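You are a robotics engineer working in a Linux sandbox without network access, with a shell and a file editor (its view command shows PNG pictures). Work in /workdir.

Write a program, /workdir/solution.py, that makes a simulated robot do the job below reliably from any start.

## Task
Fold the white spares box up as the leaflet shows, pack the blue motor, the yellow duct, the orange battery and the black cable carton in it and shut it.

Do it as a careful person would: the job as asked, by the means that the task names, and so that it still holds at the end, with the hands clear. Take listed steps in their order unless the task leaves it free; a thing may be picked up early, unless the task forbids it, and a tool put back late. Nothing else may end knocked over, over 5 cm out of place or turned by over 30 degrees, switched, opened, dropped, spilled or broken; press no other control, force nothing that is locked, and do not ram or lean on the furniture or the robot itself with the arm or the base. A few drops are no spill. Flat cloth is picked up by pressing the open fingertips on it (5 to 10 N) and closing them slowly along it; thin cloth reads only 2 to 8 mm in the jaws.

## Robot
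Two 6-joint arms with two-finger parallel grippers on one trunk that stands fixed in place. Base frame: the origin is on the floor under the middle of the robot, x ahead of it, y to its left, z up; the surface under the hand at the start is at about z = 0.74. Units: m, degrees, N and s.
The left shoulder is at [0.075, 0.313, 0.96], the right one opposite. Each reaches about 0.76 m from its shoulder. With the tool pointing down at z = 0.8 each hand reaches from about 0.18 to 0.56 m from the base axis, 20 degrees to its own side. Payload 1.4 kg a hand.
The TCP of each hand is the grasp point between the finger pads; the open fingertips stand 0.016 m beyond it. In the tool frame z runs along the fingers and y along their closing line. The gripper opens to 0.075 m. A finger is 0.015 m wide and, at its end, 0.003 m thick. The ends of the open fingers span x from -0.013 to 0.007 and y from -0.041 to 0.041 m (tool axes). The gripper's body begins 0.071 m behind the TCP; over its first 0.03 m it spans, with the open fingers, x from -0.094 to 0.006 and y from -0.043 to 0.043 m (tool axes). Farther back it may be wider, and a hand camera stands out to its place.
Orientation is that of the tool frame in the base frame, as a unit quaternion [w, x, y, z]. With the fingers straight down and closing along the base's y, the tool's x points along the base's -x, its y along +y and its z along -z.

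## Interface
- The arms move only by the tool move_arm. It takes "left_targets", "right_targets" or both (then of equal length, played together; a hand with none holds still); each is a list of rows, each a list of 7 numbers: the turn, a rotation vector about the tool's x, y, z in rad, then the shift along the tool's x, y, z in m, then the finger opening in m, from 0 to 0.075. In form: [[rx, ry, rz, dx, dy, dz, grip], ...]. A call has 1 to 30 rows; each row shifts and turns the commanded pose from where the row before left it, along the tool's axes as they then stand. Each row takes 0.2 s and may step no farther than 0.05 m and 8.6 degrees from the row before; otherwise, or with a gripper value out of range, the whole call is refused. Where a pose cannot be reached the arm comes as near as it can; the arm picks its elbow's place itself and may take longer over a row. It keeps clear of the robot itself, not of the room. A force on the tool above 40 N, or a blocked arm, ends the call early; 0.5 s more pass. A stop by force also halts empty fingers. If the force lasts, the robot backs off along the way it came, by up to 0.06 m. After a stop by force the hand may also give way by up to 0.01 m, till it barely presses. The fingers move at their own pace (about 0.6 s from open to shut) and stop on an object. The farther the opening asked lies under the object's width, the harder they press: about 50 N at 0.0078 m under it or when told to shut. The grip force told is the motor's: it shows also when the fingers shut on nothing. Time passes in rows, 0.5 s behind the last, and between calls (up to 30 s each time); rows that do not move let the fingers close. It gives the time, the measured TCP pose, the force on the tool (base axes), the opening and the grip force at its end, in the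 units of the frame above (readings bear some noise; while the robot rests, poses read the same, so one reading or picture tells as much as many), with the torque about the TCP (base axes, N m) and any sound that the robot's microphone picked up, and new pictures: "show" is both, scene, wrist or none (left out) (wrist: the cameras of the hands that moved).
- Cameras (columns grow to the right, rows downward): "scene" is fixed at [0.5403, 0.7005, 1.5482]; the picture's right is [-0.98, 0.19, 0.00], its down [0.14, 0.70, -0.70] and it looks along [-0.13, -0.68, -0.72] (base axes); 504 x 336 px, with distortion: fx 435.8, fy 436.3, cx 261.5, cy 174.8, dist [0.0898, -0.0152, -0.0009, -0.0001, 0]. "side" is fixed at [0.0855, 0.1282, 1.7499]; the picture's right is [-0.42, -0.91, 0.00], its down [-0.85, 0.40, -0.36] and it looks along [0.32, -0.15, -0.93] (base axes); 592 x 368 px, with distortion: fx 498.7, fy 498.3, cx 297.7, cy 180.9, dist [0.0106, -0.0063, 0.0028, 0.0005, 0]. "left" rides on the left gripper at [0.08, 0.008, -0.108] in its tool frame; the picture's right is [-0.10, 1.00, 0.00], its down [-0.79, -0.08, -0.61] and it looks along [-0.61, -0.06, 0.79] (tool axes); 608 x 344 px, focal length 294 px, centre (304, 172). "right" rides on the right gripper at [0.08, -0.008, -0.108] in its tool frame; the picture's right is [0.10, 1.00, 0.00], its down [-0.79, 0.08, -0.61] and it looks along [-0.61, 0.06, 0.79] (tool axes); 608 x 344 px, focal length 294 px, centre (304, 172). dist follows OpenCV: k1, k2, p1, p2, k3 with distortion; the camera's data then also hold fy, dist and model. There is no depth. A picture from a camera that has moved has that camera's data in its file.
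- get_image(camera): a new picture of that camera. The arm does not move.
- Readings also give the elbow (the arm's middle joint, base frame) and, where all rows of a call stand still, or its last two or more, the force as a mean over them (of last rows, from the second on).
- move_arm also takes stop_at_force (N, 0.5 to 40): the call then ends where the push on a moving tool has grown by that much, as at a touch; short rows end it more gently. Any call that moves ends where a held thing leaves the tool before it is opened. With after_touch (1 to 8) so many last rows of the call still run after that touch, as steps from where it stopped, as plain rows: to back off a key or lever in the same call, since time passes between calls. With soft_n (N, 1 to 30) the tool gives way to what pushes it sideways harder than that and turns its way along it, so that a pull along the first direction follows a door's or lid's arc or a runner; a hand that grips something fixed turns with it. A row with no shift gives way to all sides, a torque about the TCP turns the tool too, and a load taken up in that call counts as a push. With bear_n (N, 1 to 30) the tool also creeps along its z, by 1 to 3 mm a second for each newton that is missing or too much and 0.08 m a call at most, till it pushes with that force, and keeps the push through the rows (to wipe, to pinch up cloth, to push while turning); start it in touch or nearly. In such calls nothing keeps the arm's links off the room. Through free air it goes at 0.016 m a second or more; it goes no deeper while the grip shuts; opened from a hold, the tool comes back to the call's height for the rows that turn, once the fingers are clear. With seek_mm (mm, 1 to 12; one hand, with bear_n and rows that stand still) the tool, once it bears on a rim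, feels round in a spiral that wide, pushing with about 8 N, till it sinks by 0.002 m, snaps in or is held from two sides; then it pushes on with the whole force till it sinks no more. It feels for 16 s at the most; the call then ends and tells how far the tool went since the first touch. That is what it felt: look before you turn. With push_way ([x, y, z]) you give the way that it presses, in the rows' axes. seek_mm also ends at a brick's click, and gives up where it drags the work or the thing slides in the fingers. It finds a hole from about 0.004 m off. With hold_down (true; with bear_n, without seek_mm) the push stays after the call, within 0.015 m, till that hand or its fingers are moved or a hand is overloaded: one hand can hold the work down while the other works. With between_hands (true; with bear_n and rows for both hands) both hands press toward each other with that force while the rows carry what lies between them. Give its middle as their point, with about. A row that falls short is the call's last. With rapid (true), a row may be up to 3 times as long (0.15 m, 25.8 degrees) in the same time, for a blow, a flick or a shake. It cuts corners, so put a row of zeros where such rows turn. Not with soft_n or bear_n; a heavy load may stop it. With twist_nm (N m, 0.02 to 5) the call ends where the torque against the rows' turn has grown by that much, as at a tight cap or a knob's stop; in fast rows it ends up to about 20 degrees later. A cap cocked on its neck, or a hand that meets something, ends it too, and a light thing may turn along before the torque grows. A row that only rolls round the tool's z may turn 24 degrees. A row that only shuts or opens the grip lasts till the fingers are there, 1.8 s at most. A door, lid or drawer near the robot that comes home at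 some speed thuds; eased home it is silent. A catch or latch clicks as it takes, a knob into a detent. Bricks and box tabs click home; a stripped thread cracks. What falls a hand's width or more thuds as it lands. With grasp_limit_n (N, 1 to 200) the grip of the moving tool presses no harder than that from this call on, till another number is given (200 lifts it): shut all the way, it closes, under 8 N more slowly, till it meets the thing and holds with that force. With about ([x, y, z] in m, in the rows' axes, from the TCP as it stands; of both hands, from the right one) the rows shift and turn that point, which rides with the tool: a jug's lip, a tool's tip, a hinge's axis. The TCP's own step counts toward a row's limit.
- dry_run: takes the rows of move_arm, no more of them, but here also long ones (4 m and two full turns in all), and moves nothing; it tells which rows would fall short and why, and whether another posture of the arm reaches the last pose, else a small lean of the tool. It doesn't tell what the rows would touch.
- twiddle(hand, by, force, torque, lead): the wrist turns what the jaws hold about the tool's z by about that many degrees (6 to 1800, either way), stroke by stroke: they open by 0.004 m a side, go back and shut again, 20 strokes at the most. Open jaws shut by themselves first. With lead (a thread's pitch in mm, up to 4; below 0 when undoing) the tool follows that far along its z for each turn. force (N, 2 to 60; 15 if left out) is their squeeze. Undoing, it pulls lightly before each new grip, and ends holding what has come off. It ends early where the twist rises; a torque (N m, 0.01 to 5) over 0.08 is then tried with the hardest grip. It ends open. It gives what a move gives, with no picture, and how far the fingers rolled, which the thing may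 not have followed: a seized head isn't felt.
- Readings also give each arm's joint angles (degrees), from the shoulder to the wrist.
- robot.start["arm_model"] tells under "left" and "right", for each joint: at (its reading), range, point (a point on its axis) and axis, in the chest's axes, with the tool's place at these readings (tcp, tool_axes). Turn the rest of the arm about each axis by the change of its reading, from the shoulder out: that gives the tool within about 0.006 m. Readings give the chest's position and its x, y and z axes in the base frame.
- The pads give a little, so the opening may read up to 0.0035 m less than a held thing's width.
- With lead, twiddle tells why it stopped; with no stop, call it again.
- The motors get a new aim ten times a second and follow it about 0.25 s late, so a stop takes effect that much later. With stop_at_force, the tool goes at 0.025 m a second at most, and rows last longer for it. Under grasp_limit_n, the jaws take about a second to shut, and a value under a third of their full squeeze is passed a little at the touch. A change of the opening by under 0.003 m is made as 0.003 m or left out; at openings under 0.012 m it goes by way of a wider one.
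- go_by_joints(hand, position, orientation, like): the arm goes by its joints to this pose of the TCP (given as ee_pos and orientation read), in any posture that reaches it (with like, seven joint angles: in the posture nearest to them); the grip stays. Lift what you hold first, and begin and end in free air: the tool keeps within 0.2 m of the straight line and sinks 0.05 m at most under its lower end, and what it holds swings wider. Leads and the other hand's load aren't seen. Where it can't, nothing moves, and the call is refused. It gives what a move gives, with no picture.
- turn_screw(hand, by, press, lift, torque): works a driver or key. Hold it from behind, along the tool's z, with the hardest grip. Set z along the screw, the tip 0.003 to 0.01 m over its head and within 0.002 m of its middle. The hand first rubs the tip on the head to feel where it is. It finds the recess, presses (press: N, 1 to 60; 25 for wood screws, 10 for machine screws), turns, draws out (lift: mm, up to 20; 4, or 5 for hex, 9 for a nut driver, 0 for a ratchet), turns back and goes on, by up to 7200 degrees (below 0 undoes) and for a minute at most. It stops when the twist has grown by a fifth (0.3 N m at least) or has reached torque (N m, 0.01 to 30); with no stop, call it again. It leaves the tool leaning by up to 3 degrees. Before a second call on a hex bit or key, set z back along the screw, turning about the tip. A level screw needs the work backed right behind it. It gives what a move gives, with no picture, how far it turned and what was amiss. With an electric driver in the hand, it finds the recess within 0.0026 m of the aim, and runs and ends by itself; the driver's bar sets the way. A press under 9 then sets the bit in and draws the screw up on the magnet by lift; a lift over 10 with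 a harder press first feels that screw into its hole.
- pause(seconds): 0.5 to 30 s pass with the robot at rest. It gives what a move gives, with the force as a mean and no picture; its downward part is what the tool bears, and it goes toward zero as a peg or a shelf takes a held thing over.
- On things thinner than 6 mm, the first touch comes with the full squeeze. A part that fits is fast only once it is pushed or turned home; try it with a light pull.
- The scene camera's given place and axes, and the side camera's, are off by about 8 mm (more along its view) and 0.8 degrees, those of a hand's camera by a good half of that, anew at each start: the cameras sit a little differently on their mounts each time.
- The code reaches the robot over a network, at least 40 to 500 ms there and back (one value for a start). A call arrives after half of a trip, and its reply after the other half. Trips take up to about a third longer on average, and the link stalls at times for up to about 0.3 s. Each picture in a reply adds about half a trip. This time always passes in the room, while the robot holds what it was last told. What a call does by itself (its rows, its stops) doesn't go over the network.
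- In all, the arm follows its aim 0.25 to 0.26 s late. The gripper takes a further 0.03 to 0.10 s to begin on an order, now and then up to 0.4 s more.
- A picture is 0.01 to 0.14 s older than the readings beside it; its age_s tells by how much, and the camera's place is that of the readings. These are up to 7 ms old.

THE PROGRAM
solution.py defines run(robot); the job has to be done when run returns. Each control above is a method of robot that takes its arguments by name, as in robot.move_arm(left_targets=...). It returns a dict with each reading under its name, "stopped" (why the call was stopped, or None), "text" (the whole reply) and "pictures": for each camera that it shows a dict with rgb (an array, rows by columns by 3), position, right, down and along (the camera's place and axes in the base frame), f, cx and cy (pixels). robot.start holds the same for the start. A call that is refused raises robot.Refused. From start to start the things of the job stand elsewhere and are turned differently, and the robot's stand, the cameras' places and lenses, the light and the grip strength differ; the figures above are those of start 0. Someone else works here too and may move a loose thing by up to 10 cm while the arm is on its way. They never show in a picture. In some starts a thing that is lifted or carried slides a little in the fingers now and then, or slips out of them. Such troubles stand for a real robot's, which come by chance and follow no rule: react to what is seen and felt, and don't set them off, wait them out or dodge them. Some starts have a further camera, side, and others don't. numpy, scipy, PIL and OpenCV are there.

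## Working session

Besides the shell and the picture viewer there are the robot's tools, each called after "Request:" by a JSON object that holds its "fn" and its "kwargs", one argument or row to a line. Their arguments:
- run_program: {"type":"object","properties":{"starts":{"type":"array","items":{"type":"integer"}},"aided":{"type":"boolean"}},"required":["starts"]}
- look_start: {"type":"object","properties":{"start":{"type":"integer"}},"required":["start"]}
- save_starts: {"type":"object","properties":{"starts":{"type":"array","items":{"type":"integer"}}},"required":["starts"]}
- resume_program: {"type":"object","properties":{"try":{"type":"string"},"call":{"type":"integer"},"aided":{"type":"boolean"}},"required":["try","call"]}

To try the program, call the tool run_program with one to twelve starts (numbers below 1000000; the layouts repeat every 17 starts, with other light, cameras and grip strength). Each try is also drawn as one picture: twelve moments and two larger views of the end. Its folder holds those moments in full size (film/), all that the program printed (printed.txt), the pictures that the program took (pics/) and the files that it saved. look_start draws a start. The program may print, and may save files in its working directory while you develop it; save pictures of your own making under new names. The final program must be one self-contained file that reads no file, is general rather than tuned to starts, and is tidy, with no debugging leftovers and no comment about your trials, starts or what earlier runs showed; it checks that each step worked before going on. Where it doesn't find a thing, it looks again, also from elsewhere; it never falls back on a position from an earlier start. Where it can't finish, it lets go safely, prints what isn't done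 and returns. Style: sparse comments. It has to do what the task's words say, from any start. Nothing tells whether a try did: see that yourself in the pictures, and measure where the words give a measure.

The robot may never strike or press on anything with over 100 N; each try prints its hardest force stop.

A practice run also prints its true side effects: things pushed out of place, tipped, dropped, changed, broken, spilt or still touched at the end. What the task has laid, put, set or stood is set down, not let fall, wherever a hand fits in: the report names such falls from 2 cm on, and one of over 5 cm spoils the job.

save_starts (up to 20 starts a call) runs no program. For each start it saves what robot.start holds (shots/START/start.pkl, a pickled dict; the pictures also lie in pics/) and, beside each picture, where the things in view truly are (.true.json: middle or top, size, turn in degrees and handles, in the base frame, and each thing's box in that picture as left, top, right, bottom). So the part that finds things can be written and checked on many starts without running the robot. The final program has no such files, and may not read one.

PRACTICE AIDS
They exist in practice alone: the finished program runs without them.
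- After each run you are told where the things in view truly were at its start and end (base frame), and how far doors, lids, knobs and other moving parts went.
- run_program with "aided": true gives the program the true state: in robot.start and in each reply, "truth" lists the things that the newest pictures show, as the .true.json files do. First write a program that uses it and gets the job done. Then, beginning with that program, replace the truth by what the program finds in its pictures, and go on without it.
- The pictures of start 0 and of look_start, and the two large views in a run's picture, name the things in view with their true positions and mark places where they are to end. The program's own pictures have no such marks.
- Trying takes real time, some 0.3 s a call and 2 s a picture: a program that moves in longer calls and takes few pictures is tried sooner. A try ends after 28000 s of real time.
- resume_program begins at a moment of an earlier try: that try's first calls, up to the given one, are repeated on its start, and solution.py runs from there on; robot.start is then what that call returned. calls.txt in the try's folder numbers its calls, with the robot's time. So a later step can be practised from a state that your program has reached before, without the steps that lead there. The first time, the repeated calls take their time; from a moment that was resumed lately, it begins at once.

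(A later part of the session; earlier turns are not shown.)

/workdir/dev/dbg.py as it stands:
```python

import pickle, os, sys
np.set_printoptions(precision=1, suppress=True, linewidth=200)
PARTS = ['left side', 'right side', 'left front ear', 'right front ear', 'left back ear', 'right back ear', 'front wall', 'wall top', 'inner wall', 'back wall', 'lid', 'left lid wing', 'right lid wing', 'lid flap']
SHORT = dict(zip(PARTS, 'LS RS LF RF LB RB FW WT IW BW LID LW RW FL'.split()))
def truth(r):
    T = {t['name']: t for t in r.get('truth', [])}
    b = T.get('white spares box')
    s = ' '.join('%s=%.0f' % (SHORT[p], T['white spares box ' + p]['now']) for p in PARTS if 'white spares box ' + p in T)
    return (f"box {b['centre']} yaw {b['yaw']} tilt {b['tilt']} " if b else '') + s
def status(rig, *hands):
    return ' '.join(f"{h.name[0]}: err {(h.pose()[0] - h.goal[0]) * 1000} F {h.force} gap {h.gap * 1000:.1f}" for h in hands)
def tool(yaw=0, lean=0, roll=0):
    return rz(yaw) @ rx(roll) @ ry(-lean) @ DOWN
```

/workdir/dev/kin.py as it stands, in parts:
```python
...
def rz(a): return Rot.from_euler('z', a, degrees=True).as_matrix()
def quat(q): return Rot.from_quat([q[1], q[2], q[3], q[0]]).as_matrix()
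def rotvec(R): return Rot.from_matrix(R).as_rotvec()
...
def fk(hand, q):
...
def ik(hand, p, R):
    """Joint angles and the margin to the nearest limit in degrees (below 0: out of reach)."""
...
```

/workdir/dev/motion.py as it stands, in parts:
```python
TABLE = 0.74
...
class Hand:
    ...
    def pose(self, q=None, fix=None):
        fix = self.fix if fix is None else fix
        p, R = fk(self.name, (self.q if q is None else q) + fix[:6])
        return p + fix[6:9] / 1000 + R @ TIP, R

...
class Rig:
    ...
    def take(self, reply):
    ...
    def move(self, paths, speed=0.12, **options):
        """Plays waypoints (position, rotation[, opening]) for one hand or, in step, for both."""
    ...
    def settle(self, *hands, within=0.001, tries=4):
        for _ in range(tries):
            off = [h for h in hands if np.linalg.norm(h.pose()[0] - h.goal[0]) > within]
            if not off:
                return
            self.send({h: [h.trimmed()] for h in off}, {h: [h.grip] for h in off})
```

View /workdir/v/a.png

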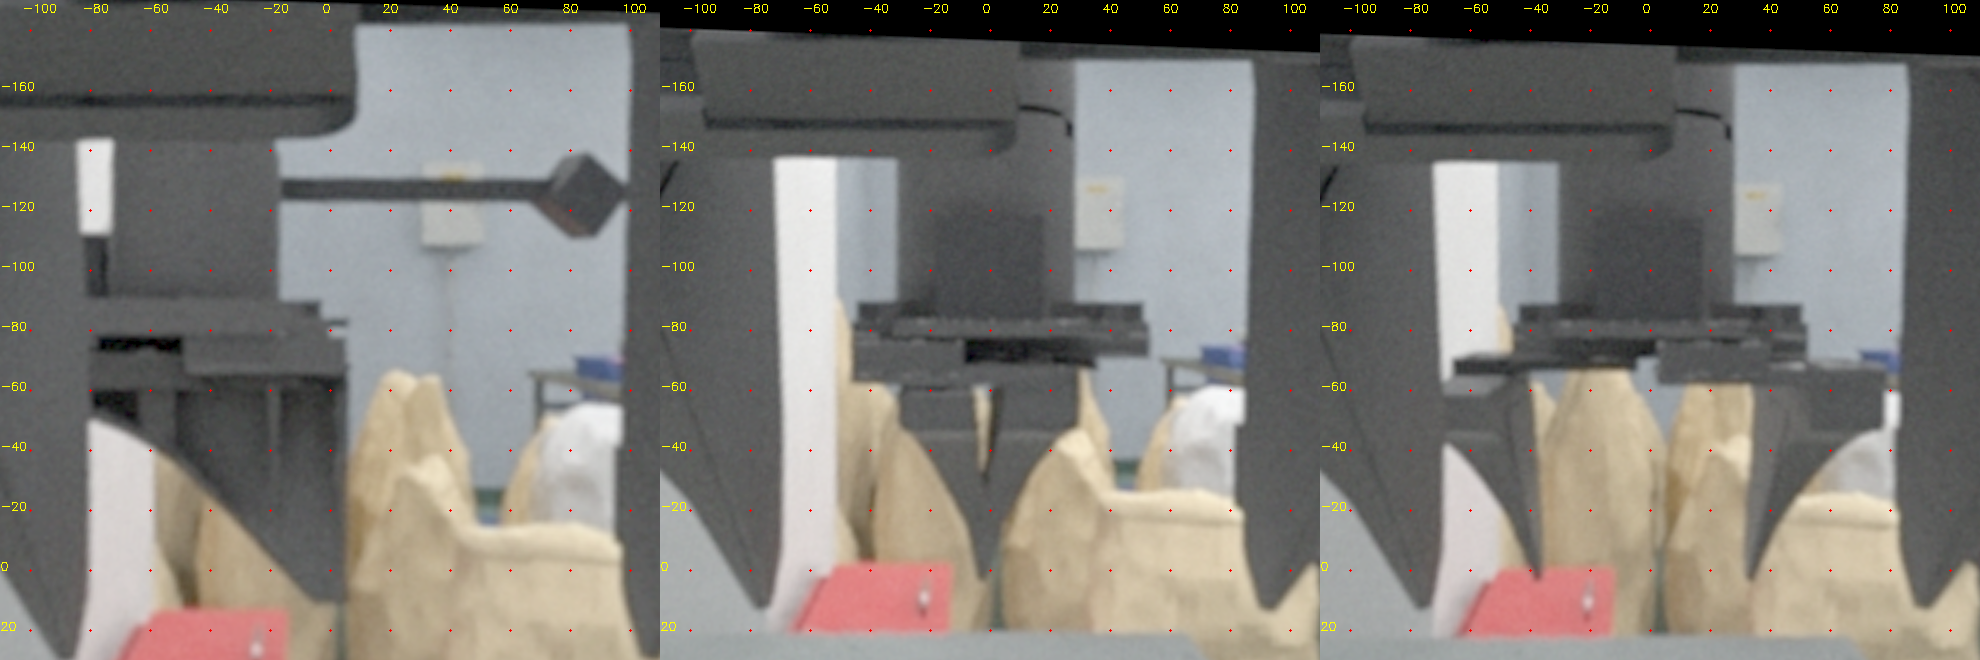

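```bash
cd /workdir
cat > dev/t4.py <<'E'
def run(robot):
    rig=Rig(robot);L,R=rig.left,rig.right
    L.fix[:9]=[-0.6,-0.1,0.3,-1.8,0,0.8,-7.9,-3.6,1.6]
    R.fix[:9]=[0.6,0.4,0,-4.1,1,0.4,-15.2,-3.3,0.5]
    for h in rig.hands: h.goal=h.pose()
    B=rz(-98);O=np.array([0.365,0.034,TABLE])
    W=lambda x,y,z:O+B@np.array([x,y,z])/1000
    def loc(h,pt=(0,0,0)):
        p,M=h.pose();return B.T@(p+M@np.array(pt)/1000-O)*1000
    TL=tool(-8-30,10,-10)
    TR=tool(-8,0,15)
    pad=np.array([0,-37.5,0])
    P=lambda x,y,z:(W(x,y,z)-TR@pad/1000,TR,0.075)
    rig.move({L:[(W(-50,0,60),TL,0)],R:[P(150,0,60)]})
    rig.move({L:[(W(-50,0,10),TL,0)],R:[P(150,0,10)]});rig.settle(L,R)
    for z in (5,2,0,-3,-6):
        rig.move({L:[(W(-50,0,z+3),TL,0)],R:[P(150,0,z)]},speed=0.03);print(z,loc(L),loc(R,pad),status(rig,L,R))
    rig.move({L:[(W(-50,0,-20),TL,0)],R:[P(150,0,-2)]},speed=0.03);print(loc(L),loc(R,pad),status(rig,L,R))
    for x in (143,138,133):
        rig.move({R:[P(x,0,-2)]},speed=0.03);print(x,loc(R,pad),status(rig,R),truth(rig.reply))
    for a in (5,10,20,30,45,60,75,90):
        r=33;t=np.radians(a)
        rig.move({R:[P(101.5+r*np.cos(t),0,min(41*np.sin(t)-1,25))]},speed=0.03,show='wrist' if a in (10,30,60,90) else 'none');print(a,loc(R,pad),status(rig,R),truth(rig.reply))
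    rig.move({R:[P(150,0,25)]},speed=0.03,show='wrist');print(truth(rig.reply))
    robot.pause(seconds=10)
    rig.move({R:[P(150,0,25)]},speed=0.03,show='wrist');print(truth(rig.reply))
E
cat dev/kin.py dev/motion.py dev/dbg.py dev/t4.py > solution.py
```

```text
(no output)
```

Request:
{"fn": "run_program", "kwargs": {
  "starts": [13],
  "aided": true
}}

```text
start 13: the program ran to its end; ended at 39 s after 26 calls; force stops 0; side effects: kit box is still touched; picture: runs/006_start13/film.png
truly, at the start (base frame, m): white spares box middle [0.365, 0.034, 0.741], turned -98.0 degrees; blue motor middle [0.445, 0.357, 0.754], turned -2.0 degrees; white spares box inside top [0.367, 0.034, 0.743], turned -98.0 degrees; yellow duct middle [0.388, 0.245, 0.753], turned -75.0 degrees; orange battery middle [0.396, -0.182, 0.75], turned -99.0 degrees; black cable carton middle [0.605, -0.148, 0.749], turned 174.0 degrees; white spares box right side middle [0.347, -0.087, 0.741], turned to 0.0 degrees (shut 90.0, open 0.0); white spares box right front ear middle [0.267, -0.075, 0.741], turned to -0.0 degrees (shut 90.0, open 0.0); white spares box left front ear middle [0.302, 0.166, 0.741], turned to -0.0 degrees (shut 90.0, open 0.0); white spares box left side middle [0.383, 0.155, 0.741], turned to 0.0 degrees (shut 90.0, open 0.0); white spares box right back ear middle [0.426, -0.098, 0.741], turned to 0.0 degrees (shut 90.0, open 0.0); white spares box front wall middle [0.286, 0.045, 0.741], turned to -0.0 degrees (shut 90.0, open 0.0); white spares box left back ear middle [0.461, 0.143, 0.741], turned to 0.0 degrees (shut 90.0, open 0.0); white spares box wall top middle [0.263, 0.049, 0.741], turned to -0.0 degrees (shut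 90.0, open 0.0); white spares box inner wall middle [0.239, 0.052, 0.741], turned to -0.0 degrees (shut 90.0, open 0.0); white spares box back wall middle [0.444, 0.022, 0.741], turned to -0.0 degrees (shut 90.0, open 0.0)
truly, at the end (base frame, m): white spares box middle [0.365, 0.034, 0.741], turned -98.0 degrees; blue motor middle [0.445, 0.357, 0.754], turned -2.0 degrees; white spares box inside top [0.367, 0.033, 0.743], turned -98.0 degrees; yellow duct middle [0.388, 0.245, 0.753], turned -75.0 degrees; orange battery middle [0.396, -0.182, 0.75], turned -99.0 degrees; black cable carton middle [0.605, -0.148, 0.749], turned 174.0 degrees; white spares box right side middle [0.347, -0.087, 0.742], turned to 1.2 degrees (shut 90.0, open 0.0); white spares box left side middle [0.383, 0.155, 0.741], turned to 0.1 degrees (shut 90.0, open 0.0); white spares box right front ear middle [0.267, -0.075, 0.742], turned to -0.0 degrees (shut 90.0, open 0.0); white spares box right back ear middle [0.426, -0.098, 0.742], turned to 0.0 degrees (shut 90.0, open 0.0); white spares box front wall middle [0.286, 0.045, 0.741], turned to 0.0 degrees (shut 90.0, open 0.0); white spares box back wall middle [0.444, 0.022, 0.741], turned to 0.1 degrees (shut 90.0, open 0.0); white spares box left front ear middle [0.302, 0.166, 0.742], turned to 0.0 degrees (shut 90.0, open 0.0); white spares box left back ear middle [0.461, 0.143, 0.741], turned to 0.1 degrees (shut 90.0, open 0.0); white spares box wall top middle [0.263, 0.049, 0.742], turned to -0.0 degrees (shut 90.0, open 0.0); white spares box inner wall middle [0.24, 0.052, 0.742], turned to -0.0 degrees (shut 90.0, open 0.0)
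truly, parts that move: white spares box right side turns from 90 (shut) to 0 (open) degrees: 0 at the start, 0 to 1.3 on the way, 1.2 at the end; white spares box right front ear turns from 90 (shut) to 0 (open) degrees: -0 at the start, -0 to -0 on the way, -0 at the end; white spares box left front ear turns from 90 (shut) to 0 (open) degrees: -0 at the start, -0 to -0 on the way, 0 at the end; white spares box left side turns from 90 (shut) to 0 (open) degrees: 0 at the start, 0 to 0.1 on the way, 0.1 at the end; white spares box right back ear turns from 90 (shut) to 0 (open) degrees: 0 at the start, 0 to 0 on the way, 0 at the end; white spares box front wall turns from 90 (shut) to 0 (open) degrees: -0 at the start, -0 to -0 on the way, 0 at the end; white spares box left back ear turns from 90 (shut) to 0 (open) degrees: 0 at the start, 0 to 0.1 on the way, 0.1 at the end; white spares box wall top turns from 90 (shut) to 0 (open) degrees: -0 at the start, -0 to -0 on the way, -0 at the end
 [-49.7   2.3   4.8] [152.3  -0.8  -3.3] l: err [ 2.2 -0.7  4.8] F [-2.6  2.2  5.5] gap 0.0 r: err [-0.9 -2.1 -0.5] F [-2.1 -0.3  4. ] gap 74.9
-6 [-49.8   2.3   4.6] [152.1  -0.9  -3.3] l: err [ 2.3 -0.6  7.6] F [0.9 0.3 6.8] gap 0.0 r: err [-1.  -1.9  2.5] F [-0.7  0.5  5.5] gap 74.9
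[-49.2   2.2   3.5] [153.   -0.9  -2.9] l: err [ 2.1 -1.1 23.5] F [-2.8  2.7 16.7] gap 0.0 r: err [-1.1 -2.8 -1.2] F [ 0.5  0.3 -1.7] gap 75.0
143 [143.   -0.3  -1.9] r: err [-0.3  0.1 -0.1] F [-2.9 -1.9  1.5] gap 75.0 box [0.365, 0.034, 0.741] yaw -98.0 tilt 0 LS=0 RS=0 LF=0 RF=-0 LB=0 RB=0 FW=0 WT=0 IW=-0 BW=0
138 [141.1  -0.9  -2.8] r: err [-1.2 -2.9 -1.2] F [-3.2 -2.6  0.4] gap 75.0 box [0.365, 0.034, 0.741] yaw -98.0 tilt 0 LS=0 RS=0 LF=0 RF=-0 LB=0 RB=0 FW=0 WT=0 IW=-0 BW=0
133 [140.7  -0.9  -3.1] r: err [-1.8 -7.3 -2.1] F [-3.2 -3.8  1.2] gap 75.0 box [0.365, 0.034, 0.741] yaw -98.0 tilt 0 LS=0 RS=0 LF=0 RF=-0 LB=0 RB=0 FW=0 WT=0 IW=-0 BW=0
5 [141.   -0.6  -1.1] r: err [-1.4 -6.2 -4.7] F [ 1.7  0.5 -2.5] gap 75.0 box [0.365, 0.034, 0.741] yaw -98.0 tilt 0 LS=0 RS=1 LF=0 RF=-0 LB=0 RB=0 FW=0 WT=0 IW=-0 BW=0
10 [138.1   2.7   5.8] r: err [ 2.1 -4.2 -1. ] F [ 3.5  1.8 -2.6] gap 75.0 box [0.365, 0.034, 0.741] yaw -98.0 tilt 0 LS=0 RS=1 LF=0 RF=-0 LB=0 RB=0 FW=0 WT=0 IW=-0 BW=0
20 [135.1   3.6  12.6] r: err [ 3.2 -2.9 -0.9] F [-0.2 -0.3 -1.6] gap 75.0 box [0.365, 0.034, 0.741] yaw -98.0 tilt 0 LS=0 RS=1 LF=0 RF=-0 LB=0 RB=0 FW=0 WT=-0 IW=-0 BW=0
30 [132.4   2.4  18.1] r: err [ 2.  -2.5 -1.9] F [ 0.1  1.  -1.4] gap 75.0 box [0.365, 0.034, 0.741] yaw -98.0 tilt 0 LS=0 RS=1 LF=0 RF=-0 LB=0 RB=0 FW=0 WT=-0 IW=-0 BW=0
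45 [126.1   3.2  24.7] r: err [ 2.9 -1.6 -0.7] F [ 0.3 -0.3 -2.2] gap 75.0 box [0.365, 0.034, 0.741] yaw -98.0 tilt 0 LS=0 RS=1 LF=0 RF=-0 LB=0 RB=0 FW=0 WT=-0 IW=-0 BW=0
60 [119.1   2.9  25.2] r: err [ 2.8 -1.4 -0.1] F [ 0.2 -1.3  0.6] gap 75.0 box [0.365, 0.034, 0.741] yaw -98.0 tilt 0 LS=0 RS=1 LF=0 RF=-0 LB=0 RB=0 FW=0 WT=-0 IW=-0 BW=0
75 [112.3   0.7  23.5] r: err [ 0.5 -2.3 -1.9] F [-2.4 -1.4  0.3] gap 75.0 box [0.365, 0.034, 0.741] yaw -98.0 tilt 0 LS=0 RS=1 LF=0 RF=-0 LB=0 RB=0 FW=0 WT=-0 IW=-0 BW=0
90 [102.9   1.4  23.3] r: err [ 1.2 -1.5 -2. ] F [-5.5 -4.7  0.9] gap 75.0 box [0.365, 0.034, 0.741] yaw -98.0 tilt 0 LS=0 RS=1 LF=0 RF=-0 LB=0 RB=0 FW=0 WT=-0 IW=-0 BW=0
box [0.365, 0.034, 0.741] yaw -98.0 tilt 0 LS=0 RS=1 LF=0 RF=-0 LB=0 RB=0 FW=0 WT=-0 IW=-0 BW=0
box [0.365, 0.034, 0.741] yaw -98.0 tilt 0 LS=0 RS=1 LF=0 RF=-0 LB=0 RB=0 FW=0 WT=-0 IW=-0 BW=0
```

```bash
cd /workdir; head -8 runs/006_start13/printed.txt
```

```text
5 [-51.1  -1.    6.5] [151.2   0.3   3.4] l: err [-0.9  1.2 -1.5] F [-2.9  1.7  1.3] gap 0.0 r: err [ 0.3 -1.2 -1.8] F [-0.1  0.8  1.9] gap 75.0
2 [-49.7   2.5   5.2] [151.6  -0.3   0.5] l: err [ 2.5 -0.7  0.2] F [ 0.4 -0.1  1.3] gap 0.0 r: err [-0.4 -1.5 -1.7] F [1.1 0.3 1.2] gap 75.0
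0 [-49.4   2.3   4.9] [152.1  -1.   -2.2] l: err [ 2.2 -0.9  1.9] F [ 0.9 -1.1  3.9] gap 0.0 r: err [-1.1 -1.9 -2.4] F [0.1 0.4 1. ] gap 75.0
-3 [-49.7   2.3   4.8] [152.3  -0.8  -3.3] l: err [ 2.2 -0.7  4.8] F [-2.6  2.2  5.5] gap 0.0 r: err [-0.9 -2.1 -0.5] F [-2.1 -0.3  4. ] gap 74.9
-6 [-49.8   2.3   4.6] [152.1  -0.9  -3.3] l: err [ 2.3 -0.6  7.6] F [0.9 0.3 6.8] gap 0.0 r: err [-1.  -1.9  2.5] F [-0.7  0.5  5.5] gap 74.9
[-49.2   2.2   3.5] [153.   -0.9  -2.9] l: err [ 2.1 -1.1 23.5] F [-2.8  2.7 16.7] gap 0.0 r: err [-1.1 -2.8 -1.2] F [ 0.5  0.3 -1.7] gap 75.0
143 [143.   -0.3  -1.9] r: err [-0.3  0.1 -0.1] F [-2.9 -1.9  1.5] gap 75.0 box [0.365, 0.034, 0.741] yaw -98.0 tilt 0 LS=0 RS=0 LF=0 RF=-0 LB=0 RB=0 FW=0 WT=0 IW=-0 BW=0
138 [141.1  -0.9  -2.8] r: err [-1.2 -2.9 -1.2] F [-3.2 -2.6  0.4] gap 75.0 box [0.365, 0.034, 0.741] yaw -98.0 tilt 0 LS=0 RS=0 LF=0 RF=-0 LB=0 RB=0 FW=0 WT=0 IW=-0 BW=0
```

```bash
cd /workdir; cat > dev/t4.py <<'E'
def run(robot):
    rig=Rig(robot);L,R=rig.left,rig.right
    L.fix[:9]=[-0.6,-0.1,0.3,-1.8,0,0.8,-7.9,-3.6,3.1]
    R.fix[:9]=[0.6,0.4,0,-4.1,1,0.4,-15.2,-3.3,3.0]
    for h in rig.hands: h.goal=h.pose()
    B=rz(-98);O=np.array([0.365,0.034,TABLE])
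    W=lambda x,y,z:O+B@np.array([x,y,z])/1000
    def loc(h,pt=(0,0,0)):
        p,M=h.pose();return B.T@(p+M@np.array(pt)/1000-O)*1000
    TL=tool(-8-30,10,-10)
    pad=np.array([0,-37.5,0])
    rig.move({L:[(W(-50,0,60),TL,0),(W(-50,0,10),TL,0)]})
    rig.move({L:[(W(-50,0,-25),TL,0)]},speed=0.05)
    for roll,depth in ((15,20),(15,35),(35,25),(50,25),(3,25)):
        TR=tool(-8,0,roll)
        P=lambda x,y,z:(W(x,y,z)-TR@pad/1000,TR,0.075)
        rig.move({R:[P(150,0,40),P(150,0,10)]});rig.settle(R)
        rig.move({R:[P(150,0,-4),P(143-depth,0,-4)]},speed=0.03);print('roll',roll,'depth',depth,loc(R,pad),status(rig,R),truth(rig.reply))
        for a in (2,6,10,20,30):
            r=41-depth;t=np.radians(a)
            rig.move({R:[P(101.5+r*np.cos(t),0,min(41*np.sin(t)-1,25))]},speed=0.03);print(a,loc(R,pad),R.force,truth(rig.reply)[40:60])
            if loc(R,pad)[0]<101.5+41*np.cos(t)-10: break
        rig.move({R:[P(150,0,25)]},speed=0.06,show='wrist');print(truth(rig.reply))
        if 'RS=1 ' not in truth(rig.reply) and 'RS=0' not in truth(rig.reply) and 'RS=2 ' not in truth(rig.reply): break
E
cat dev/kin.py dev/motion.py dev/dbg.py dev/t4.py > solution.py
```

```text
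(no output)
```

Request:
{"fn": "run_program", "kwargs": {
  "starts": [13],
  "aided": true
}}

```text
start 13: the program ran to its end; ended at 71 s after 57 calls; force stops 0; side effects: kit box is still touched; picture: runs/007_start13/film.png
truly, at the start (base frame, m): white spares box middle [0.365, 0.034, 0.741], turned -98.0 degrees; blue motor middle [0.445, 0.357, 0.754], turned -2.0 degrees; white spares box inside top [0.367, 0.034, 0.743], turned -98.0 degrees; yellow duct middle [0.388, 0.245, 0.753], turned -75.0 degrees; orange battery middle [0.396, -0.182, 0.75], turned -99.0 degrees; black cable carton middle [0.605, -0.148, 0.749], turned 174.0 degrees; white spares box right side middle [0.347, -0.087, 0.741], turned to 0.0 degrees (shut 90.0, open 0.0); white spares box right front ear middle [0.267, -0.075, 0.741], turned to -0.0 degrees (shut 90.0, open 0.0); white spares box left front ear middle [0.302, 0.166, 0.741], turned to -0.0 degrees (shut 90.0, open 0.0); white spares box left side middle [0.383, 0.155, 0.741], turned to 0.0 degrees (shut 90.0, open 0.0); white spares box right back ear middle [0.426, -0.098, 0.741], turned to 0.0 degrees (shut 90.0, open 0.0); white spares box front wall middle [0.286, 0.045, 0.741], turned to -0.0 degrees (shut 90.0, open 0.0); white spares box left back ear middle [0.461, 0.143, 0.741], turned to 0.0 degrees (shut 90.0, open 0.0); white spares box wall top middle [0.263, 0.049, 0.741], turned to -0.0 degrees (shut 90.0, open 0.0); white spares box inner wall middle [0.239, 0.052, 0.741], turned to -0.0 degrees (shut 90.0, open 0.0); white spares box back wall middle [0.444, 0.022, 0.741], turned to -0.0 degrees (shut 90.0, open 0.0)
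truly, at the end (base frame, m): white spares box middle [0.368, 0.037, 0.741], turned -98.0 degrees; blue motor middle [0.445, 0.357, 0.754], turned -2.0 degrees; white spares box inside top [0.369, 0.037, 0.743], turned -98.0 degrees; yellow duct middle [0.388, 0.245, 0.753], turned -75.0 degrees; orange battery middle [0.396, -0.182, 0.75], turned -99.0 degrees; black cable carton middle [0.605, -0.148, 0.749], turned 174.0 degrees; white spares box right side middle [0.351, -0.084, 0.741], turned to 0.0 degrees (shut 90.0, open 0.0); white spares box left side middle [0.384, 0.158, 0.741], turned to 0.1 degrees (shut 90.0, open 0.0); white spares box right front ear middle [0.271, -0.073, 0.742], turned to -0.0 degrees (shut 90.0, open 0.0); white spares box right back ear middle [0.43, -0.094, 0.742], turned to 0.3 degrees (shut 90.0, open 0.0); white spares box front wall middle [0.288, 0.048, 0.742], turned to 0.1 degrees (shut 90.0, open 0.0); white spares box left front ear middle [0.303, 0.169, 0.742], turned to 0.0 degrees (shut 90.0, open 0.0); white spares box back wall middle [0.447, 0.026, 0.742], turned to 0.3 degrees (shut 90.0, open 0.0); white spares box left back ear middle [0.462, 0.147, 0.742], turned to 0.1 degrees (shut 90.0, open 0.0); white spares box wall top middle [0.265, 0.051, 0.742], turned to 0.0 degrees (shut 90.0, open 0.0); white spares box inner wall middle [0.242, 0.054, 0.742], turned to 0.0 degrees (shut 90.0, open 0.0)
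truly, parts that move: white spares box right side turns from 90 (shut) to 0 (open) degrees: 0 at the start, 0 to 5.9 on the way, 0 at the end; white spares box right front ear turns from 90 (shut) to 0 (open) degrees: -0 at the start, -0 to -0 on the way, -0 at the end; white spares box left front ear turns from 90 (shut) to 0 (open) degrees: -0 at the start, -0 to -0 on the way, 0 at the end; white spares box left side turns from 90 (shut) to 0 (open) degrees: 0 at the start, 0 to 0.1 on the way, 0.1 at the end; white spares box right back ear turns from 90 (shut) to 0 (open) degrees: 0 at the start, 0 to 0.3 on the way, 0.3 at the end; white spares box front wall turns from 90 (shut) to 0 (open) degrees: -0 at the start, -0 to 0.1 on the way, 0.1 at the end; white spares box left back ear turns from 90 (shut) to 0 (open) degrees: 0 at the start, 0 to 0.1 on the way, 0.1 at the end; white spares box wall top turns from 90 (shut) to 0 (open) degrees: -0 at the start, -0 to -0 on the way, 0 at the end
=0 RS=0 LF=0 RF=-0 LB=0 RB=0 FW=0 WT=-0 IW=-0 BW=0
2 [140.2  -3.4  -0.3] [-1.5 -2.9 -1.5]  0 LS=0 RS=0 LF=0 RF
6 [140.1  -3.4   0. ] [ 0.3 -2.1 -1.7]  0 LS=0 RS=0 LF=0 RF
10 [139.9  -3.5   0.5] [ 0.4 -1.8 -2.7]  0 LS=0 RS=1 LF=0 RF
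20 [128.9  -1.6  12.4] [ 0.4 -0.6 -1.1]  0 LS=0 RS=1 LF=0 RF
box [0.365, 0.034, 0.741] yaw -98.0 tilt 0 LS=0 RS=1 LF=0 RF=-0 LB=0 RB=0 FW=0 WT=-0 IW=-0 BW=0
roll 15 depth 35 [139.6  -3.5  -0.7] r: err [ -7.4 -30.   -0.9] F [-4.  -8.3  6. ] gap 75.0 box [0.365, 0.034, 0.741] yaw -98.0 tilt 0 LS=0 RS=1 LF=0 RF=-0 LB=0 RB=0 FW=0 WT=-0 IW=-0 BW=0
2 [139.1  -3.3  -0.4] [-2.8 -7.5  0.4]  0 LS=0 RS=1 LF=0 RF
6 [139.1  -3.1  -0.2] [-0.4 -6.1 -1.3]  0 LS=0 RS=1 LF=0 RF
10 [139.1  -2.9  -0.2] [-0.4 -5.2 -1.8]  0 LS=0 RS=1 LF=0 RF
20 [138.9  -3.    3.3] [ 0.7 -5.6 -4.6]  0 LS=0 RS=6 LF=0 RF
30 [112.7  -1.   19.6] [ 0.4  0.1 -1.8]  0 LS=0 RS=0 LF=0 RF
box [0.365, 0.034, 0.741] yaw -98.0 tilt 0 LS=0 RS=0 LF=0 RF=-0 LB=0 RB=0 FW=0 WT=-0 IW=-0 BW=0
roll 35 depth 25 [140.2   1.4   0.3] r: err [ -0.2 -21.2   2.6] F [ -5.  -12.1  12.8] gap 75.0 box [0.365, 0.034, 0.741] yaw -98.0 tilt 0 LS=0 RS=0 LF=0 RF=-0 LB=0 RB=0 FW=0 WT=-0 IW=-0 BW=0
2 [140.1   1.6   0.8] [ -1.2 -10.1   4.4]  0 LS=0 RS=-0 LF=0 R
6 [140.1   1.7   0.8] [-0.9 -8.9  2.1]  0 LS=0 RS=-0 LF=0 R
10 [140.2   1.7   0.9] [ 0.1 -7.4  0.5]  0 LS=0 RS=-0 LF=0 R
20 [140.2   1.7   1.5] [-0.5 -6.4 -1.9]  0 LS=0 RS=1 LF=0 RF
30 [121.   -1.5  18. ] [ 0.1 -0.8 -0.8]  0 LS=0 RS=1 LF=0 RF
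box [0.365, 0.034, 0.741] yaw -98.0 tilt 0 LS=0 RS=1 LF=0 RF=-0 LB=0 RB=0 FW=0 WT=-0 IW=-0 BW=0
roll 50 depth 25 [136.8   7.2   1. ] r: err [  6.3 -19.3   4.4] F [ -6.3 -17.1  14.7] gap 75.0 box [0.367, 0.037, 0.741] yaw -98.0 tilt 0 LS=0 RS=0 LF=0 RF=-0 LB=0 RB=0 FW=0 WT=0 IW=0 BW=0
2 [136.8   7.4   1.2] [ -1.7 -12.9   5.7]  0 LS=0 RS=0 LF=0 RF
6 [136.8   7.4   1.3] [ -1.5 -11.3   4.6]  0 LS=0 RS=0 LF=0 RF
10 [137.1   7.2   1.6] [-0.9 -8.3  0.5]  0 LS=0 RS=0 LF=0 RF
20 [136.9   2.9   1.6] [ 0.5 -7.1 -0.9]  0 LS=0 RS=0 LF=0 RF
30 [119.3  -2.3  15.2] [ 0.3 -1.1 -2.1]  0 LS=0 RS=0 LF=0 RF
box [0.368, 0.037, 0.741] yaw -98.0 tilt 0 LS=0 RS=0 LF=0 RF=-0 LB=0 RB=0 FW=0 WT=0 IW=0 BW=0
roll 3 depth 25 [130.2  -1.8   1.8] r: err [ -3.5 -11.7   4.2] F [ 0.1 -1.   4.3] gap 75.0 box [0.368, 0.037, 0.741] yaw -98.0 tilt 0 LS=0 RS=0 LF=0 RF=-0 LB=0 RB=0 FW=0 WT=0 IW=0 BW=0
2 [124.1   0.2   2.6] [ 3.6  1.5 -1.1]  0 LS=0 RS=0 LF=0 RF
box [0.368, 0.037, 0.741] yaw -98.0 tilt 0 LS=0 RS=0 LF=0 RF=-0 LB=0 RB=0 FW=0 WT=0 IW=0 BW=0
```

```bash
cd /workdir; cat >> dev/dbg.py <<'E'
def angles(r):
    T = {t['name']: t for t in r.get('truth', [])}
    return {SHORT[p]: T['white spares box ' + p]['now'] for p in PARTS if 'white spares box ' + p in T}
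def brief(r):
    T = {t['name']: t for t in r.get('truth', [])}
    b = T.get('white spares box')
    return (f"[{b['centre'][0]*1000:.0f} {b['centre'][1]*1000:.0f} {b['centre'][2]*1000:.0f} y{b['yaw']:.0f} t{b['tilt']}] " if b else '') + ' '.join('%s=%.0f' % kv for kv in angles(r).items() if abs(kv[1]) > 0.7)
E
cat > dev/t4.py <<'E'
def run(robot):
    rig=Rig(robot);L,R=rig.left,rig.right
    L.fix[:9]=[-0.6,-0.1,0.3,-1.8,0,0.8,-7.9,-3.6,3.1]
    R.fix[:9]=[0.6,0.4,0,-4.1,1,0.4,-15.2,-3.3,3.0]
    for h in rig.hands: h.goal=h.pose()
    B=rz(-98);O=np.array([0.365,0.034,TABLE])
    W=lambda x,y,z:O+B@np.array([x,y,z])/1000
    def loc(h,pt=(0,0,0)):
        p,M=h.pose();return B.T@(p+M@np.array(pt)/1000-O)*1000
    TL=tool(-8,0,-25)
    pad=np.array([0,-37.5,0])
    rig.move({L:[(W(-40,0,60),TL,0),(W(-40,0,10),TL,0)]})
    rig.move({L:[(W(-40,0,-5),TL,0),(W(-30,0,-35),TL,0)]},speed=0.05);print(loc(L),L.force)
    for roll,depth in ((20,45),(20,60)):
        TR=tool(-8,0,roll)
        P=lambda x,y,z:(W(x,y,z)-TR@pad/1000,TR,0.075)
        rig.move({R:[P(150,0,40),P(150,0,10)]});rig.settle(R)
        rig.move({R:[P(150,0,-4),P(135,0,-4),P(143-depth,0,0)]},speed=0.03);print('roll',roll,'depth',depth,loc(R,pad),R.force,L.force,brief(rig.reply))
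        for z in range(4,40,3):
            rig.move({R:[P(143-depth,0,z)]},speed=0.03);print(z,loc(R,pad),R.force,brief(rig.reply))
            if loc(R,pad)[0]<120: break
        if angles(rig.reply)['RS']>20: break
        rig.move({R:[P(100,0,25),P(150,0,25)]},speed=0.06)
    for x in (110,120,130,140,150):
        rig.move({R:[P(x,0,20)]},speed=0.06);print(x,loc(R,pad),R.force,brief(rig.reply))
    rig.take(robot.pause(seconds=10));print(brief(rig.reply))
    rig.move({R:[P(150,0,25)]},speed=0.06,show='wrist');print(brief(rig.reply))
E
cat dev/kin.py dev/motion.py dev/dbg.py dev/t4.py > solution.py
```

```text
(no output)
```

Request:
{"fn": "run_program", "kwargs": {
  "starts": [13],
  "aided": true
}}

```text
start 13: the program ran to its end; ended at 43 s after 23 calls; force stops 0; side effects: kit box is still touched; picture: runs/008_start13/film.png
truly, at the start (base frame, m): white spares box middle [0.365, 0.034, 0.741], turned -98.0 degrees; blue motor middle [0.445, 0.357, 0.754], turned -2.0 degrees; white spares box inside top [0.367, 0.034, 0.743], turned -98.0 degrees; yellow duct middle [0.388, 0.245, 0.753], turned -75.0 degrees; orange battery middle [0.396, -0.182, 0.75], turned -99.0 degrees; black cable carton middle [0.605, -0.148, 0.749], turned 174.0 degrees; white spares box right side middle [0.347, -0.087, 0.741], turned to 0.0 degrees (shut 90.0, open 0.0); white spares box right front ear middle [0.267, -0.075, 0.741], turned to -0.0 degrees (shut 90.0, open 0.0); white spares box left front ear middle [0.302, 0.166, 0.741], turned to -0.0 degrees (shut 90.0, open 0.0); white spares box left side middle [0.383, 0.155, 0.741], turned to 0.0 degrees (shut 90.0, open 0.0); white spares box right back ear middle [0.426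, -0.098, 0.741], turned to 0.0 degrees (shut 90.0, open 0.0); white spares box front wall middle [0.286, 0.045, 0.741], turned to -0.0 degrees (shut 90.0, open 0.0); white spares box left back ear middle [0.461, 0.143, 0.741], turned to 0.0 degrees (shut 90.0, open 0.0); white spares box wall top middle [0.263, 0.049, 0.741], turned to -0.0 degrees (shut 90.0, open 0.0); white spares box inner wall middle [0.239, 0.052, 0.741], turned to -0.0 degrees (shut 90.0, open 0.0); white spares box back wall middle [0.444, 0.022, 0.741], turned to -0.0 degrees (shut 90.0, open 0.0)
truly, at the end (base frame, m): white spares box middle [0.369, 0.018, 0.741], turned -98.0 degrees; blue motor middle [0.445, 0.357, 0.754], turned -2.0 degrees; white spares box inside top [0.371, 0.018, 0.743], turned -98.0 degrees; yellow duct middle [0.388, 0.245, 0.753], turned -75.0 degrees; orange battery middle [0.396, -0.182, 0.75], turned -99.0 degrees; black cable carton middle [0.605, -0.148, 0.749], turned 174.0 degrees; white spares box right side middle [0.351, -0.103, 0.742], turned to 0.1 degrees (shut 90.0, open 0.0); white spares box left side middle [0.387, 0.139, 0.742], turned to 0.2 degrees (shut 90.0, open 0.0); white spares box front wall middle [0.29, 0.03, 0.742], turned to 0.1 degrees (shut 90.0, open 0.0); white spares box right front ear middle [0.271, -0.091, 0.742], turned to 0.1 degrees (shut 90.0, open 0.0); white spares box back wall middle [0.448, 0.006, 0.742], turned to 0.2 degrees (shut 90.0, open 0.0); white spares box right back ear middle [0.429, -0.114, 0.742], turned to 0.2 degrees (shut 90.0, open 0.0); white spares box left front ear middle [0.307, 0.15, 0.742], turned to 0.0 degrees (shut 90.0, open 0.0); white spares box left back ear middle [0.465,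 0.127, 0.742], turned to 0.1 degrees (shut 90.0, open 0.0); white spares box wall top middle [0.267, 0.033, 0.742], turned to 0.0 degrees (shut 90.0, open 0.0); white spares box inner wall middle [0.243, 0.037, 0.742], turned to -0.0 degrees (shut 90.0, open 0.0)
truly, parts that move: white spares box right side turns from 90 (shut) to 0 (open) degrees: 0 at the start, 0 to 0.1 on the way, 0.1 at the end; white spares box right front ear turns from 90 (shut) to 0 (open) degrees: -0 at the start, -0 to 0.1 on the way, 0.1 at the end; white spares box left front ear turns from 90 (shut) to 0 (open) degrees: -0 at the start, -0 to -0 on the way, 0 at the end; white spares box left side turns from 90 (shut) to 0 (open) degrees: 0 at the start, 0 to 0.2 on the way, 0.2 at the end; white spares box right back ear turns from 90 (shut) to 0 (open) degrees: 0 at the start, 0 to 0.2 on the way, 0.2 at the end; white spares box front wall turns from 90 (shut) to 0 (open) degrees: -0 at the start, -0 to 0.1 on the way, 0.1 at the end; white spares box left back ear turns from 90 (shut) to 0 (open) degrees: 0 at the start, 0 to 0.1 on the way, 0.1 at the end; white spares box wall top turns from 90 (shut) to 0 (open) degrees: -0 at the start, -0 to -0 on the way, 0 at the end
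[-27.7   2.9   3.4] [ 1.4  7.9 20. ]
roll 20 depth 45 [117.8  -1.8   2.8] [-3.8 -4.3  5.2] [-0.7  6.6 20.1] [369 20 741 y-98 t0] 
4 [102.2   0.4   5.2] [ 3.   1.2 -2. ] [369 20 741 y-98 t0] 
roll 20 depth 60 [109.2  -1.3   2.4] [-3.2 -7.1  6.9] [-0.2  7.8 20.4] [369 19 741 y-98 t0] 
4 [88.8 -0.5  5.3] [ 1.6  1.1 -1. ] [369 19 741 y-98 t0] 
110 [112.3  -0.1  18.6] [-3.5 -2.6  0.9] [369 19 741 y-98 t0] 
120 [121.2  -0.4  18.4] [ 5.   3.4 -2.1] [369 19 741 y-98 t0] 
130 [131.4  -0.8  19.7] [ 4.1  3.2 -1.8] [369 19 741 y-98 t0] 
140 [141.   -0.2  18.7] [ 3.8  2.5 -0.8] [369 19 741 y-98 t0] 
150 [150.6   0.5  18.9] [ 3.3  1.3 -1.5] [369 19 741 y-98 t0] 
[369 18 741 y-98 t0] 
[369 18 741 y-98 t0]
```

```bash
cd /workdir; cat >> dev/kin.py <<'E'

def jacobian(hand, q, point=np.zeros(3)):
    p, R = fk(hand, q)
    columns = []
    for step in np.eye(6) * 1e-3:
        p1, R1 = fk(hand, q + step)
        columns.append(np.r_[p1 + R1 @ point - p - R @ point, rotvec(R1 @ R.T)] / np.radians(1e-3))
    return np.array(columns).T
E
python3 - <<'E'
import sys; sys.path.insert(0,'dev')
from kin import *
import pickle
np.set_printoptions(precision=2,suppress=True,linewidth=200)
for s in (13,14):
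  D=pickle.load(open(f'runs/004_start{s}/log.pkl','rb'))
  for h in ('right','left'):
    T=[];E=[]
    for l in D['log']:
        if l['h']!=h: continue
        r=l['r'];q=ik(h,np.array(r[h+'_ee_pos']),quat(r[h+'_orientation']))[0]
        T.append(jacobian(h,q).T@np.r_[r[h+'_force'],r[h+'_torque']]);E.append(np.radians(q-l['qs'][-1]))
    T=np.array(T);E=np.array(E)
    print(s,h,'k',np.array([np.polyfit(E[:,j],T[:,j],1)[0] for j in range(6)]),'corr',np.array([np.corrcoef(E[:,j],T[:,j])[0,1] for j in range(6)]),'sd',T.std(0))
E
```

```text
13 right k [ 35.09 -21.24 106.65 -23.83   6.75   7.09] corr [ 0.49 -0.45  0.8  -0.18  0.31  0.46] sd [0.33 0.62 1.4  1.07 0.14 0.11]
13 left k [ 36.45 -20.92 118.42 -65.68  -2.96   8.58] corr [ 0.49 -0.47  0.82 -0.4  -0.16  0.61] sd [0.39 0.62 1.52 1.1  0.15 0.1 ]
14 right k [ 18.31 -23.47  94.23 -27.76   0.35   4.54] corr [ 0.25 -0.59  0.72 -0.2   0.02  0.3 ] sd [0.34 0.59 1.41 1.08 0.12 0.1 ]
14 left k [ 31.39 -18.27  80.95 -57.51  -4.18   8.85] corr [ 0.51 -0.46  0.62 -0.44 -0.21  0.57] sd [0.35 0.55 1.38 1.03 0.13 0.1 ]
```

```bash
cd /workdir; python3 - <<'E'
import sys; sys.path.insert(0,'dev')
from kin import *
import pickle
from scipy.optimize import least_squares
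np.set_printoptions(precision=2,suppress=True,linewidth=200)
for s in (13,14):
  D=pickle.load(open(f'runs/004_start{s}/log.pkl','rb'))
  for h in ('right','left'):
    J=[];E=[];F=[]
    for l in D['log']:
        if l['h']!=h: continue
        r=l['r'];q=ik(h,np.array(r[h+'_ee_pos']),quat(r[h+'_orientation']))[0]
        J.append(jacobian(h,q));F.append(np.r_[r[h+'_force'],r[h+'_torque']]);E.append(np.radians(q-l['qs'][-1]))
    J=np.array(J);E=np.array(E);F=np.array(F)
    for name,M in (('full',[np.linalg.inv(j.T)[:3] for j in J]),('pos',[np.linalg.pinv(j[:3].T) for j in J]),('damp',[np.linalg.solve(j@j.T+0.05**2*np.eye(6),j)[:3] for j in J])):
        M=np.array(M)
        f=lambda x:(np.einsum('nij,nj->ni',M,E*x[:6]+x[6:])-F[:,:3]).ravel()
        r=least_squares(f,np.zeros(12));print(s,h,name,r.x,r.fun.std().round(2),F[:,:3].std().round(2))
E
```

```text
13 right full [ 28.51  40.28  29.11  -1.87 -22.45  10.56   1.76   0.3    0.2    0.26  -0.17  -1.69] 1.48 2.79
13 right pos [ 50.45  21.31 201.04  43.67  54.11 129.17  -0.67  -0.32   0.19  -0.63  -1.83  -1.59] 1.69 2.79
13 right damp [ 28.77  46.56  37.23  -1.31 -38.63  12.16   4.12   0.52   0.4    0.48  -0.43  -4.04] 1.49 2.79
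13 left full [ 24.9   31.32  39.03 -11.39  -4.97  10.89  -0.37  -0.04  -0.03  -0.01   0.25   0.32] 1.58 2.8
13 left pos [  60.07   24.85  187.97    3.57  -15.91 -146.08   -0.14   -0.08    0.01   -0.1    -0.94   -2.19] 1.69 2.8
13 left damp [ 25.38  35.07  47.3  -10.04  -2.15  11.31  -0.74  -0.04  -0.02  -0.     0.27   0.69] 1.57 2.8
14 right full [ 26.01  39.72  23.69 -13.84  53.67  -6.07   0.41  -0.03   0.15   0.06  -0.07  -0.34] 1.61 2.8
14 right pos [ 33.27  22.87 191.39  54.68 -10.28  51.22  -0.54   0.78  -0.66   1.05  -1.41  -1.1 ] 1.88 2.8
14 right damp [ 27.54  44.93  30.98 -12.6   56.38  -6.83  -0.02  -0.05   0.17   0.06  -0.02   0.08] 1.63 2.8
14 left full [ 39.48  51.52  10.03  19.35  55.77 -14.05  -0.65   0.01   0.08   0.02   0.29   0.62] 1.6 2.66
14 left pos [ -1.59  30.33 111.19 -16.7  -30.19 288.1    0.27  -0.25   0.53  -0.47   0.53  -0.04] 2.01 2.66
14 left damp [ 41.05  56.19  15.04  21.2   55.79 -14.47  -0.71   0.     0.09   0.02   0.27   0.69] 1.64 2.66
```

```bash
cd /workdir; cat > dev/t5.py <<'E'
def run(robot):
    rig=Rig(robot);L,R=rig.left,rig.right
    L.fix[:9]=[-0.6,-0.1,0.3,-1.8,0,0.8,-7.9,-3.6,3.1]
    R.fix[:9]=[0.6,0.4,0,-4.1,1,0.4,-15.2,-3.3,3.0]
    for h in rig.hands: h.goal=h.pose()
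    rng=np.random.default_rng(0);log=[]
    rig.move({L:[([0.3,0.3,0.9],tool(0),0)],R:[([0.3,-0.26,0.9],tool(0),0)]})
    for k,(yaw,lean,roll) in enumerate([(0,0,0),(0,20,20),(30,-20,-20),(-40,25,0),(60,0,25)]):
        P={L:np.array([0.30,0.33,TABLE]),R:np.array([0.30+0.06*k,-0.27,TABLE])}
        M={L:tool(-yaw,lean,-roll),R:tool(yaw,lean,roll)}
        rig.move({h:[(P[h]+[0,0,0.05],M[h]),(P[h],M[h])] for h in P})
        for i in range(9):
            rig.move({h:[(P[h]+[*rng.uniform(-0.012,0.012,2),-rng.uniform(0.008,0.028)],M[h])] for h in P},speed=0.06)
            rig.take(robot.pause(seconds=0.5))
            for h in P: log.append((h.name,h.q,h.aim,h.force,rig.reply[h.name+'_torque'],h.pose()[0]))
        rig.move({h:[(P[h]+[0,0,0.05],M[h])] for h in P})
    pickle.dump(log,open('log.pkl','wb'))
E
cat dev/kin.py dev/motion.py dev/dbg.py dev/t5.py > solution.py
```

```text
(no output)
```

Request:
{"fn": "run_program", "kwargs": {
  "starts": [13]
}}

```text
start 13: the program crashed; ended at 100 s after 81 calls; force stops 0; side effects: none; picture: runs/009_start13/film.png
truly, at the start (base frame, m): white spares box middle [0.365, 0.034, 0.741], turned -98.0 degrees; blue motor middle [0.445, 0.357, 0.754], turned -2.0 degrees; white spares box inside top [0.367, 0.034, 0.743], turned -98.0 degrees; yellow duct middle [0.388, 0.245, 0.753], turned -75.0 degrees; orange battery middle [0.396, -0.182, 0.75], turned -99.0 degrees; black cable carton middle [0.605, -0.148, 0.749], turned 174.0 degrees; white spares box right side middle [0.347, -0.087, 0.741], turned to 0.0 degrees (shut 90.0, open 0.0); white spares box right front ear middle [0.267, -0.075, 0.741], turned to -0.0 degrees (shut 90.0, open 0.0); white spares box left front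 ear middle [0.302, 0.166, 0.741], turned to -0.0 degrees (shut 90.0, open 0.0); white spares box left side middle [0.383, 0.155, 0.741], turned to 0.0 degrees (shut 90.0, open 0.0); white spares box right back ear middle [0.426, -0.098, 0.741], turned to 0.0 degrees (shut 90.0, open 0.0); white spares box front wall middle [0.286, 0.045, 0.741], turned to -0.0 degrees (shut 90.0, open 0.0); white spares box left back ear middle [0.461, 0.143, 0.741], turned to 0.0 degrees (shut 90.0, open 0.0); white spares box wall top middle [0.263, 0.049, 0.741], turned to -0.0 degrees (shut 90.0, open 0.0); white spares box inner wall middle [0.239, 0.052, 0.741], turned to -0.0 degrees (shut 90.0, open 0.0); white spares box back wall middle [0.444, 0.022, 0.741], turned to -0.0 degrees (shut 90.0, open 0.0)
truly, at the end (base frame, m): white spares box middle [0.365, 0.034, 0.741], turned -98.0 degrees; blue motor middle [0.445, 0.357, 0.754], turned -2.0 degrees; white spares box inside top [0.367, 0.034, 0.743], turned -98.0 degrees; yellow duct middle [0.388, 0.245, 0.753], turned -75.0 degrees; orange battery middle [0.396, -0.182, 0.75], turned -99.0 degrees; black cable carton middle [0.605, -0.148, 0.749], turned 174.0 degrees; spinner nut middle [0.365, 0.455, 0.749], turned -90.0 degrees; white spares box right lid wing middle [0.504, -0.1, 0.741], turned to 0.0 degrees (shut 90.0, open 0.0); white spares box right back ear middle [0.426, -0.098, 0.741], turned to 0.0 degrees (shut 90.0, open 0.0); white spares box left front ear middle [0.302, 0.166, 0.741], turned to -0.0 degrees (shut 90.0, open 0.0); white spares box right side middle [0.347, -0.087, 0.741], turned to 0.0 degrees (shut 90.0, open 0.0); white spares box left side middle [0.383, 0.155, 0.741], turned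 to 0.0 degrees (shut 90.0, open 0.0); guard ring nut middle [0.36, 0.535, 0.746], turned -90.0 degrees; white spares box left back ear middle [0.461, 0.143, 0.741], turned to 0.0 degrees (shut 90.0, open 0.0); front guard middle [0.515, 0.495, 0.767], turned -90.0 degrees; white spares box right front ear middle [0.267, -0.075, 0.741], turned to -0.0 degrees (shut 90.0, open 0.0)
truly, parts that move: white spares box right side turns from 90 (shut) to 0 (open) degrees: 0 at the start, 0 to 0 on the way, 0 at the end; white spares box right front ear turns from 90 (shut) to 0 (open) degrees: -0 at the start, -0 to -0 on the way, -0 at the end; white spares box left front ear turns from 90 (shut) to 0 (open) degrees: -0 at the start, -0 to -0 on the way, -0 at the end; white spares box left side turns from 90 (shut) to 0 (open) degrees: 0 at the start, 0 to 0 on the way, 0 at the end; white spares box right back ear turns from 90 (shut) to 0 (open) degrees: 0 at the start, 0 to 0 on the way, 0 at the end; white spares box front wall turns from 90 (shut) to 0 (open) degrees: -0 at the start, -0 to -0 on the way, -0 at the end; white spares box left back ear turns from 90 (shut) to 0 (open) degrees: 0 at the start, 0 to 0 on the way, 0 at the end; white spares box wall top turns from 90 (shut) to 0 (open) degrees: -0 at the start, -0 to -0 on the way, -0 at the end
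  ! left hand out of reach, approached as far as the arm can: row 6 (row 6: the arm would meet the robot's body; short by 0.009 m and 1.0 degrees)
  ! left hand out of reach, approached as far as the arm can: row 1 (row 1: the arm would meet the robot's body; short by 0.011 m and 1.0 degrees)
  ! left hand out of reach, approached as far as the arm can: row 2 (row 2: the arm would meet the robot's body; short by 0.003 m and 0.0 degrees)
Traceback (most recent call last):
  File "solution.py", line 209, in run
    rig.move({h:[(P[h]+[0,0,0.05],M[h]),(P[h],M[h])] for h in P})
    ~~~~~~~~^^^^^^^^^^^^^^^^^^^^^^^^^^^^^^^^^^^^^^^^^^^^^^^^^^^^^
  File "solution.py", line 168, in move
    self.send({h: h.lead(poses[h]) for h in paths}, grips, **options)
                  ~~~~~~^^^^^^^^^^
  File "solution.py", line 109, in lead
    raise Trouble(f'the {self.name} hand cannot reach {np.round(p, 3)} {np.round(q)}')
<run_path>.Trouble: the right hand cannot reach [ 0.5 -0.3  0.8] [  1.  81.  14.  95.  76. -32.]
```

```bash
cd /workdir; python3 - <<'E'
import sys; sys.path.insert(0,'dev')
from kin import *
import pickle
np.set_printoptions(precision=2,suppress=True,linewidth=200)
D=pickle.load(open('runs/009_start13/log.pkl','rb'))
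for h in ('right','left'):
    T=[];E=[];T2=[];Z=[]
    for n,q,aim,F,Tq,p in D:
        if n!=h: continue
        T.append(jacobian(h,q).T@np.r_[F,Tq]);T2.append(jacobian(h,q,np.array([0,0,.016]))[:3].T@F);E.append(np.radians(q-aim));Z.append([p[2]*1000-740,F[2]])
    E=np.array(E);Z=np.array(Z)
    for T in (np.array(T),np.array(T2)):
        print(h,'k',np.array([np.polyfit(E[:,j],T[:,j],1)[0] for j in range(6)]),'k0',(E*T).sum(0)/(E*E).sum(0),'corr',np.array([np.corrcoef(E[:,j],T[:,j])[0,1] for j in range(6)]),'sd',T.std(0))
    print(np.degrees(E).std(0),[np.polyfit(Z[k*9:k*9+9,1],Z[k*9:k*9+9,0],1) for k in range(5)])
E
```

```text
Traceback (most recent call last):
  File "<stdin>", line 5, in <module>
FileNotFoundError: [Errno 2] No such file or directory: 'runs/009_start13/log.pkl'
```

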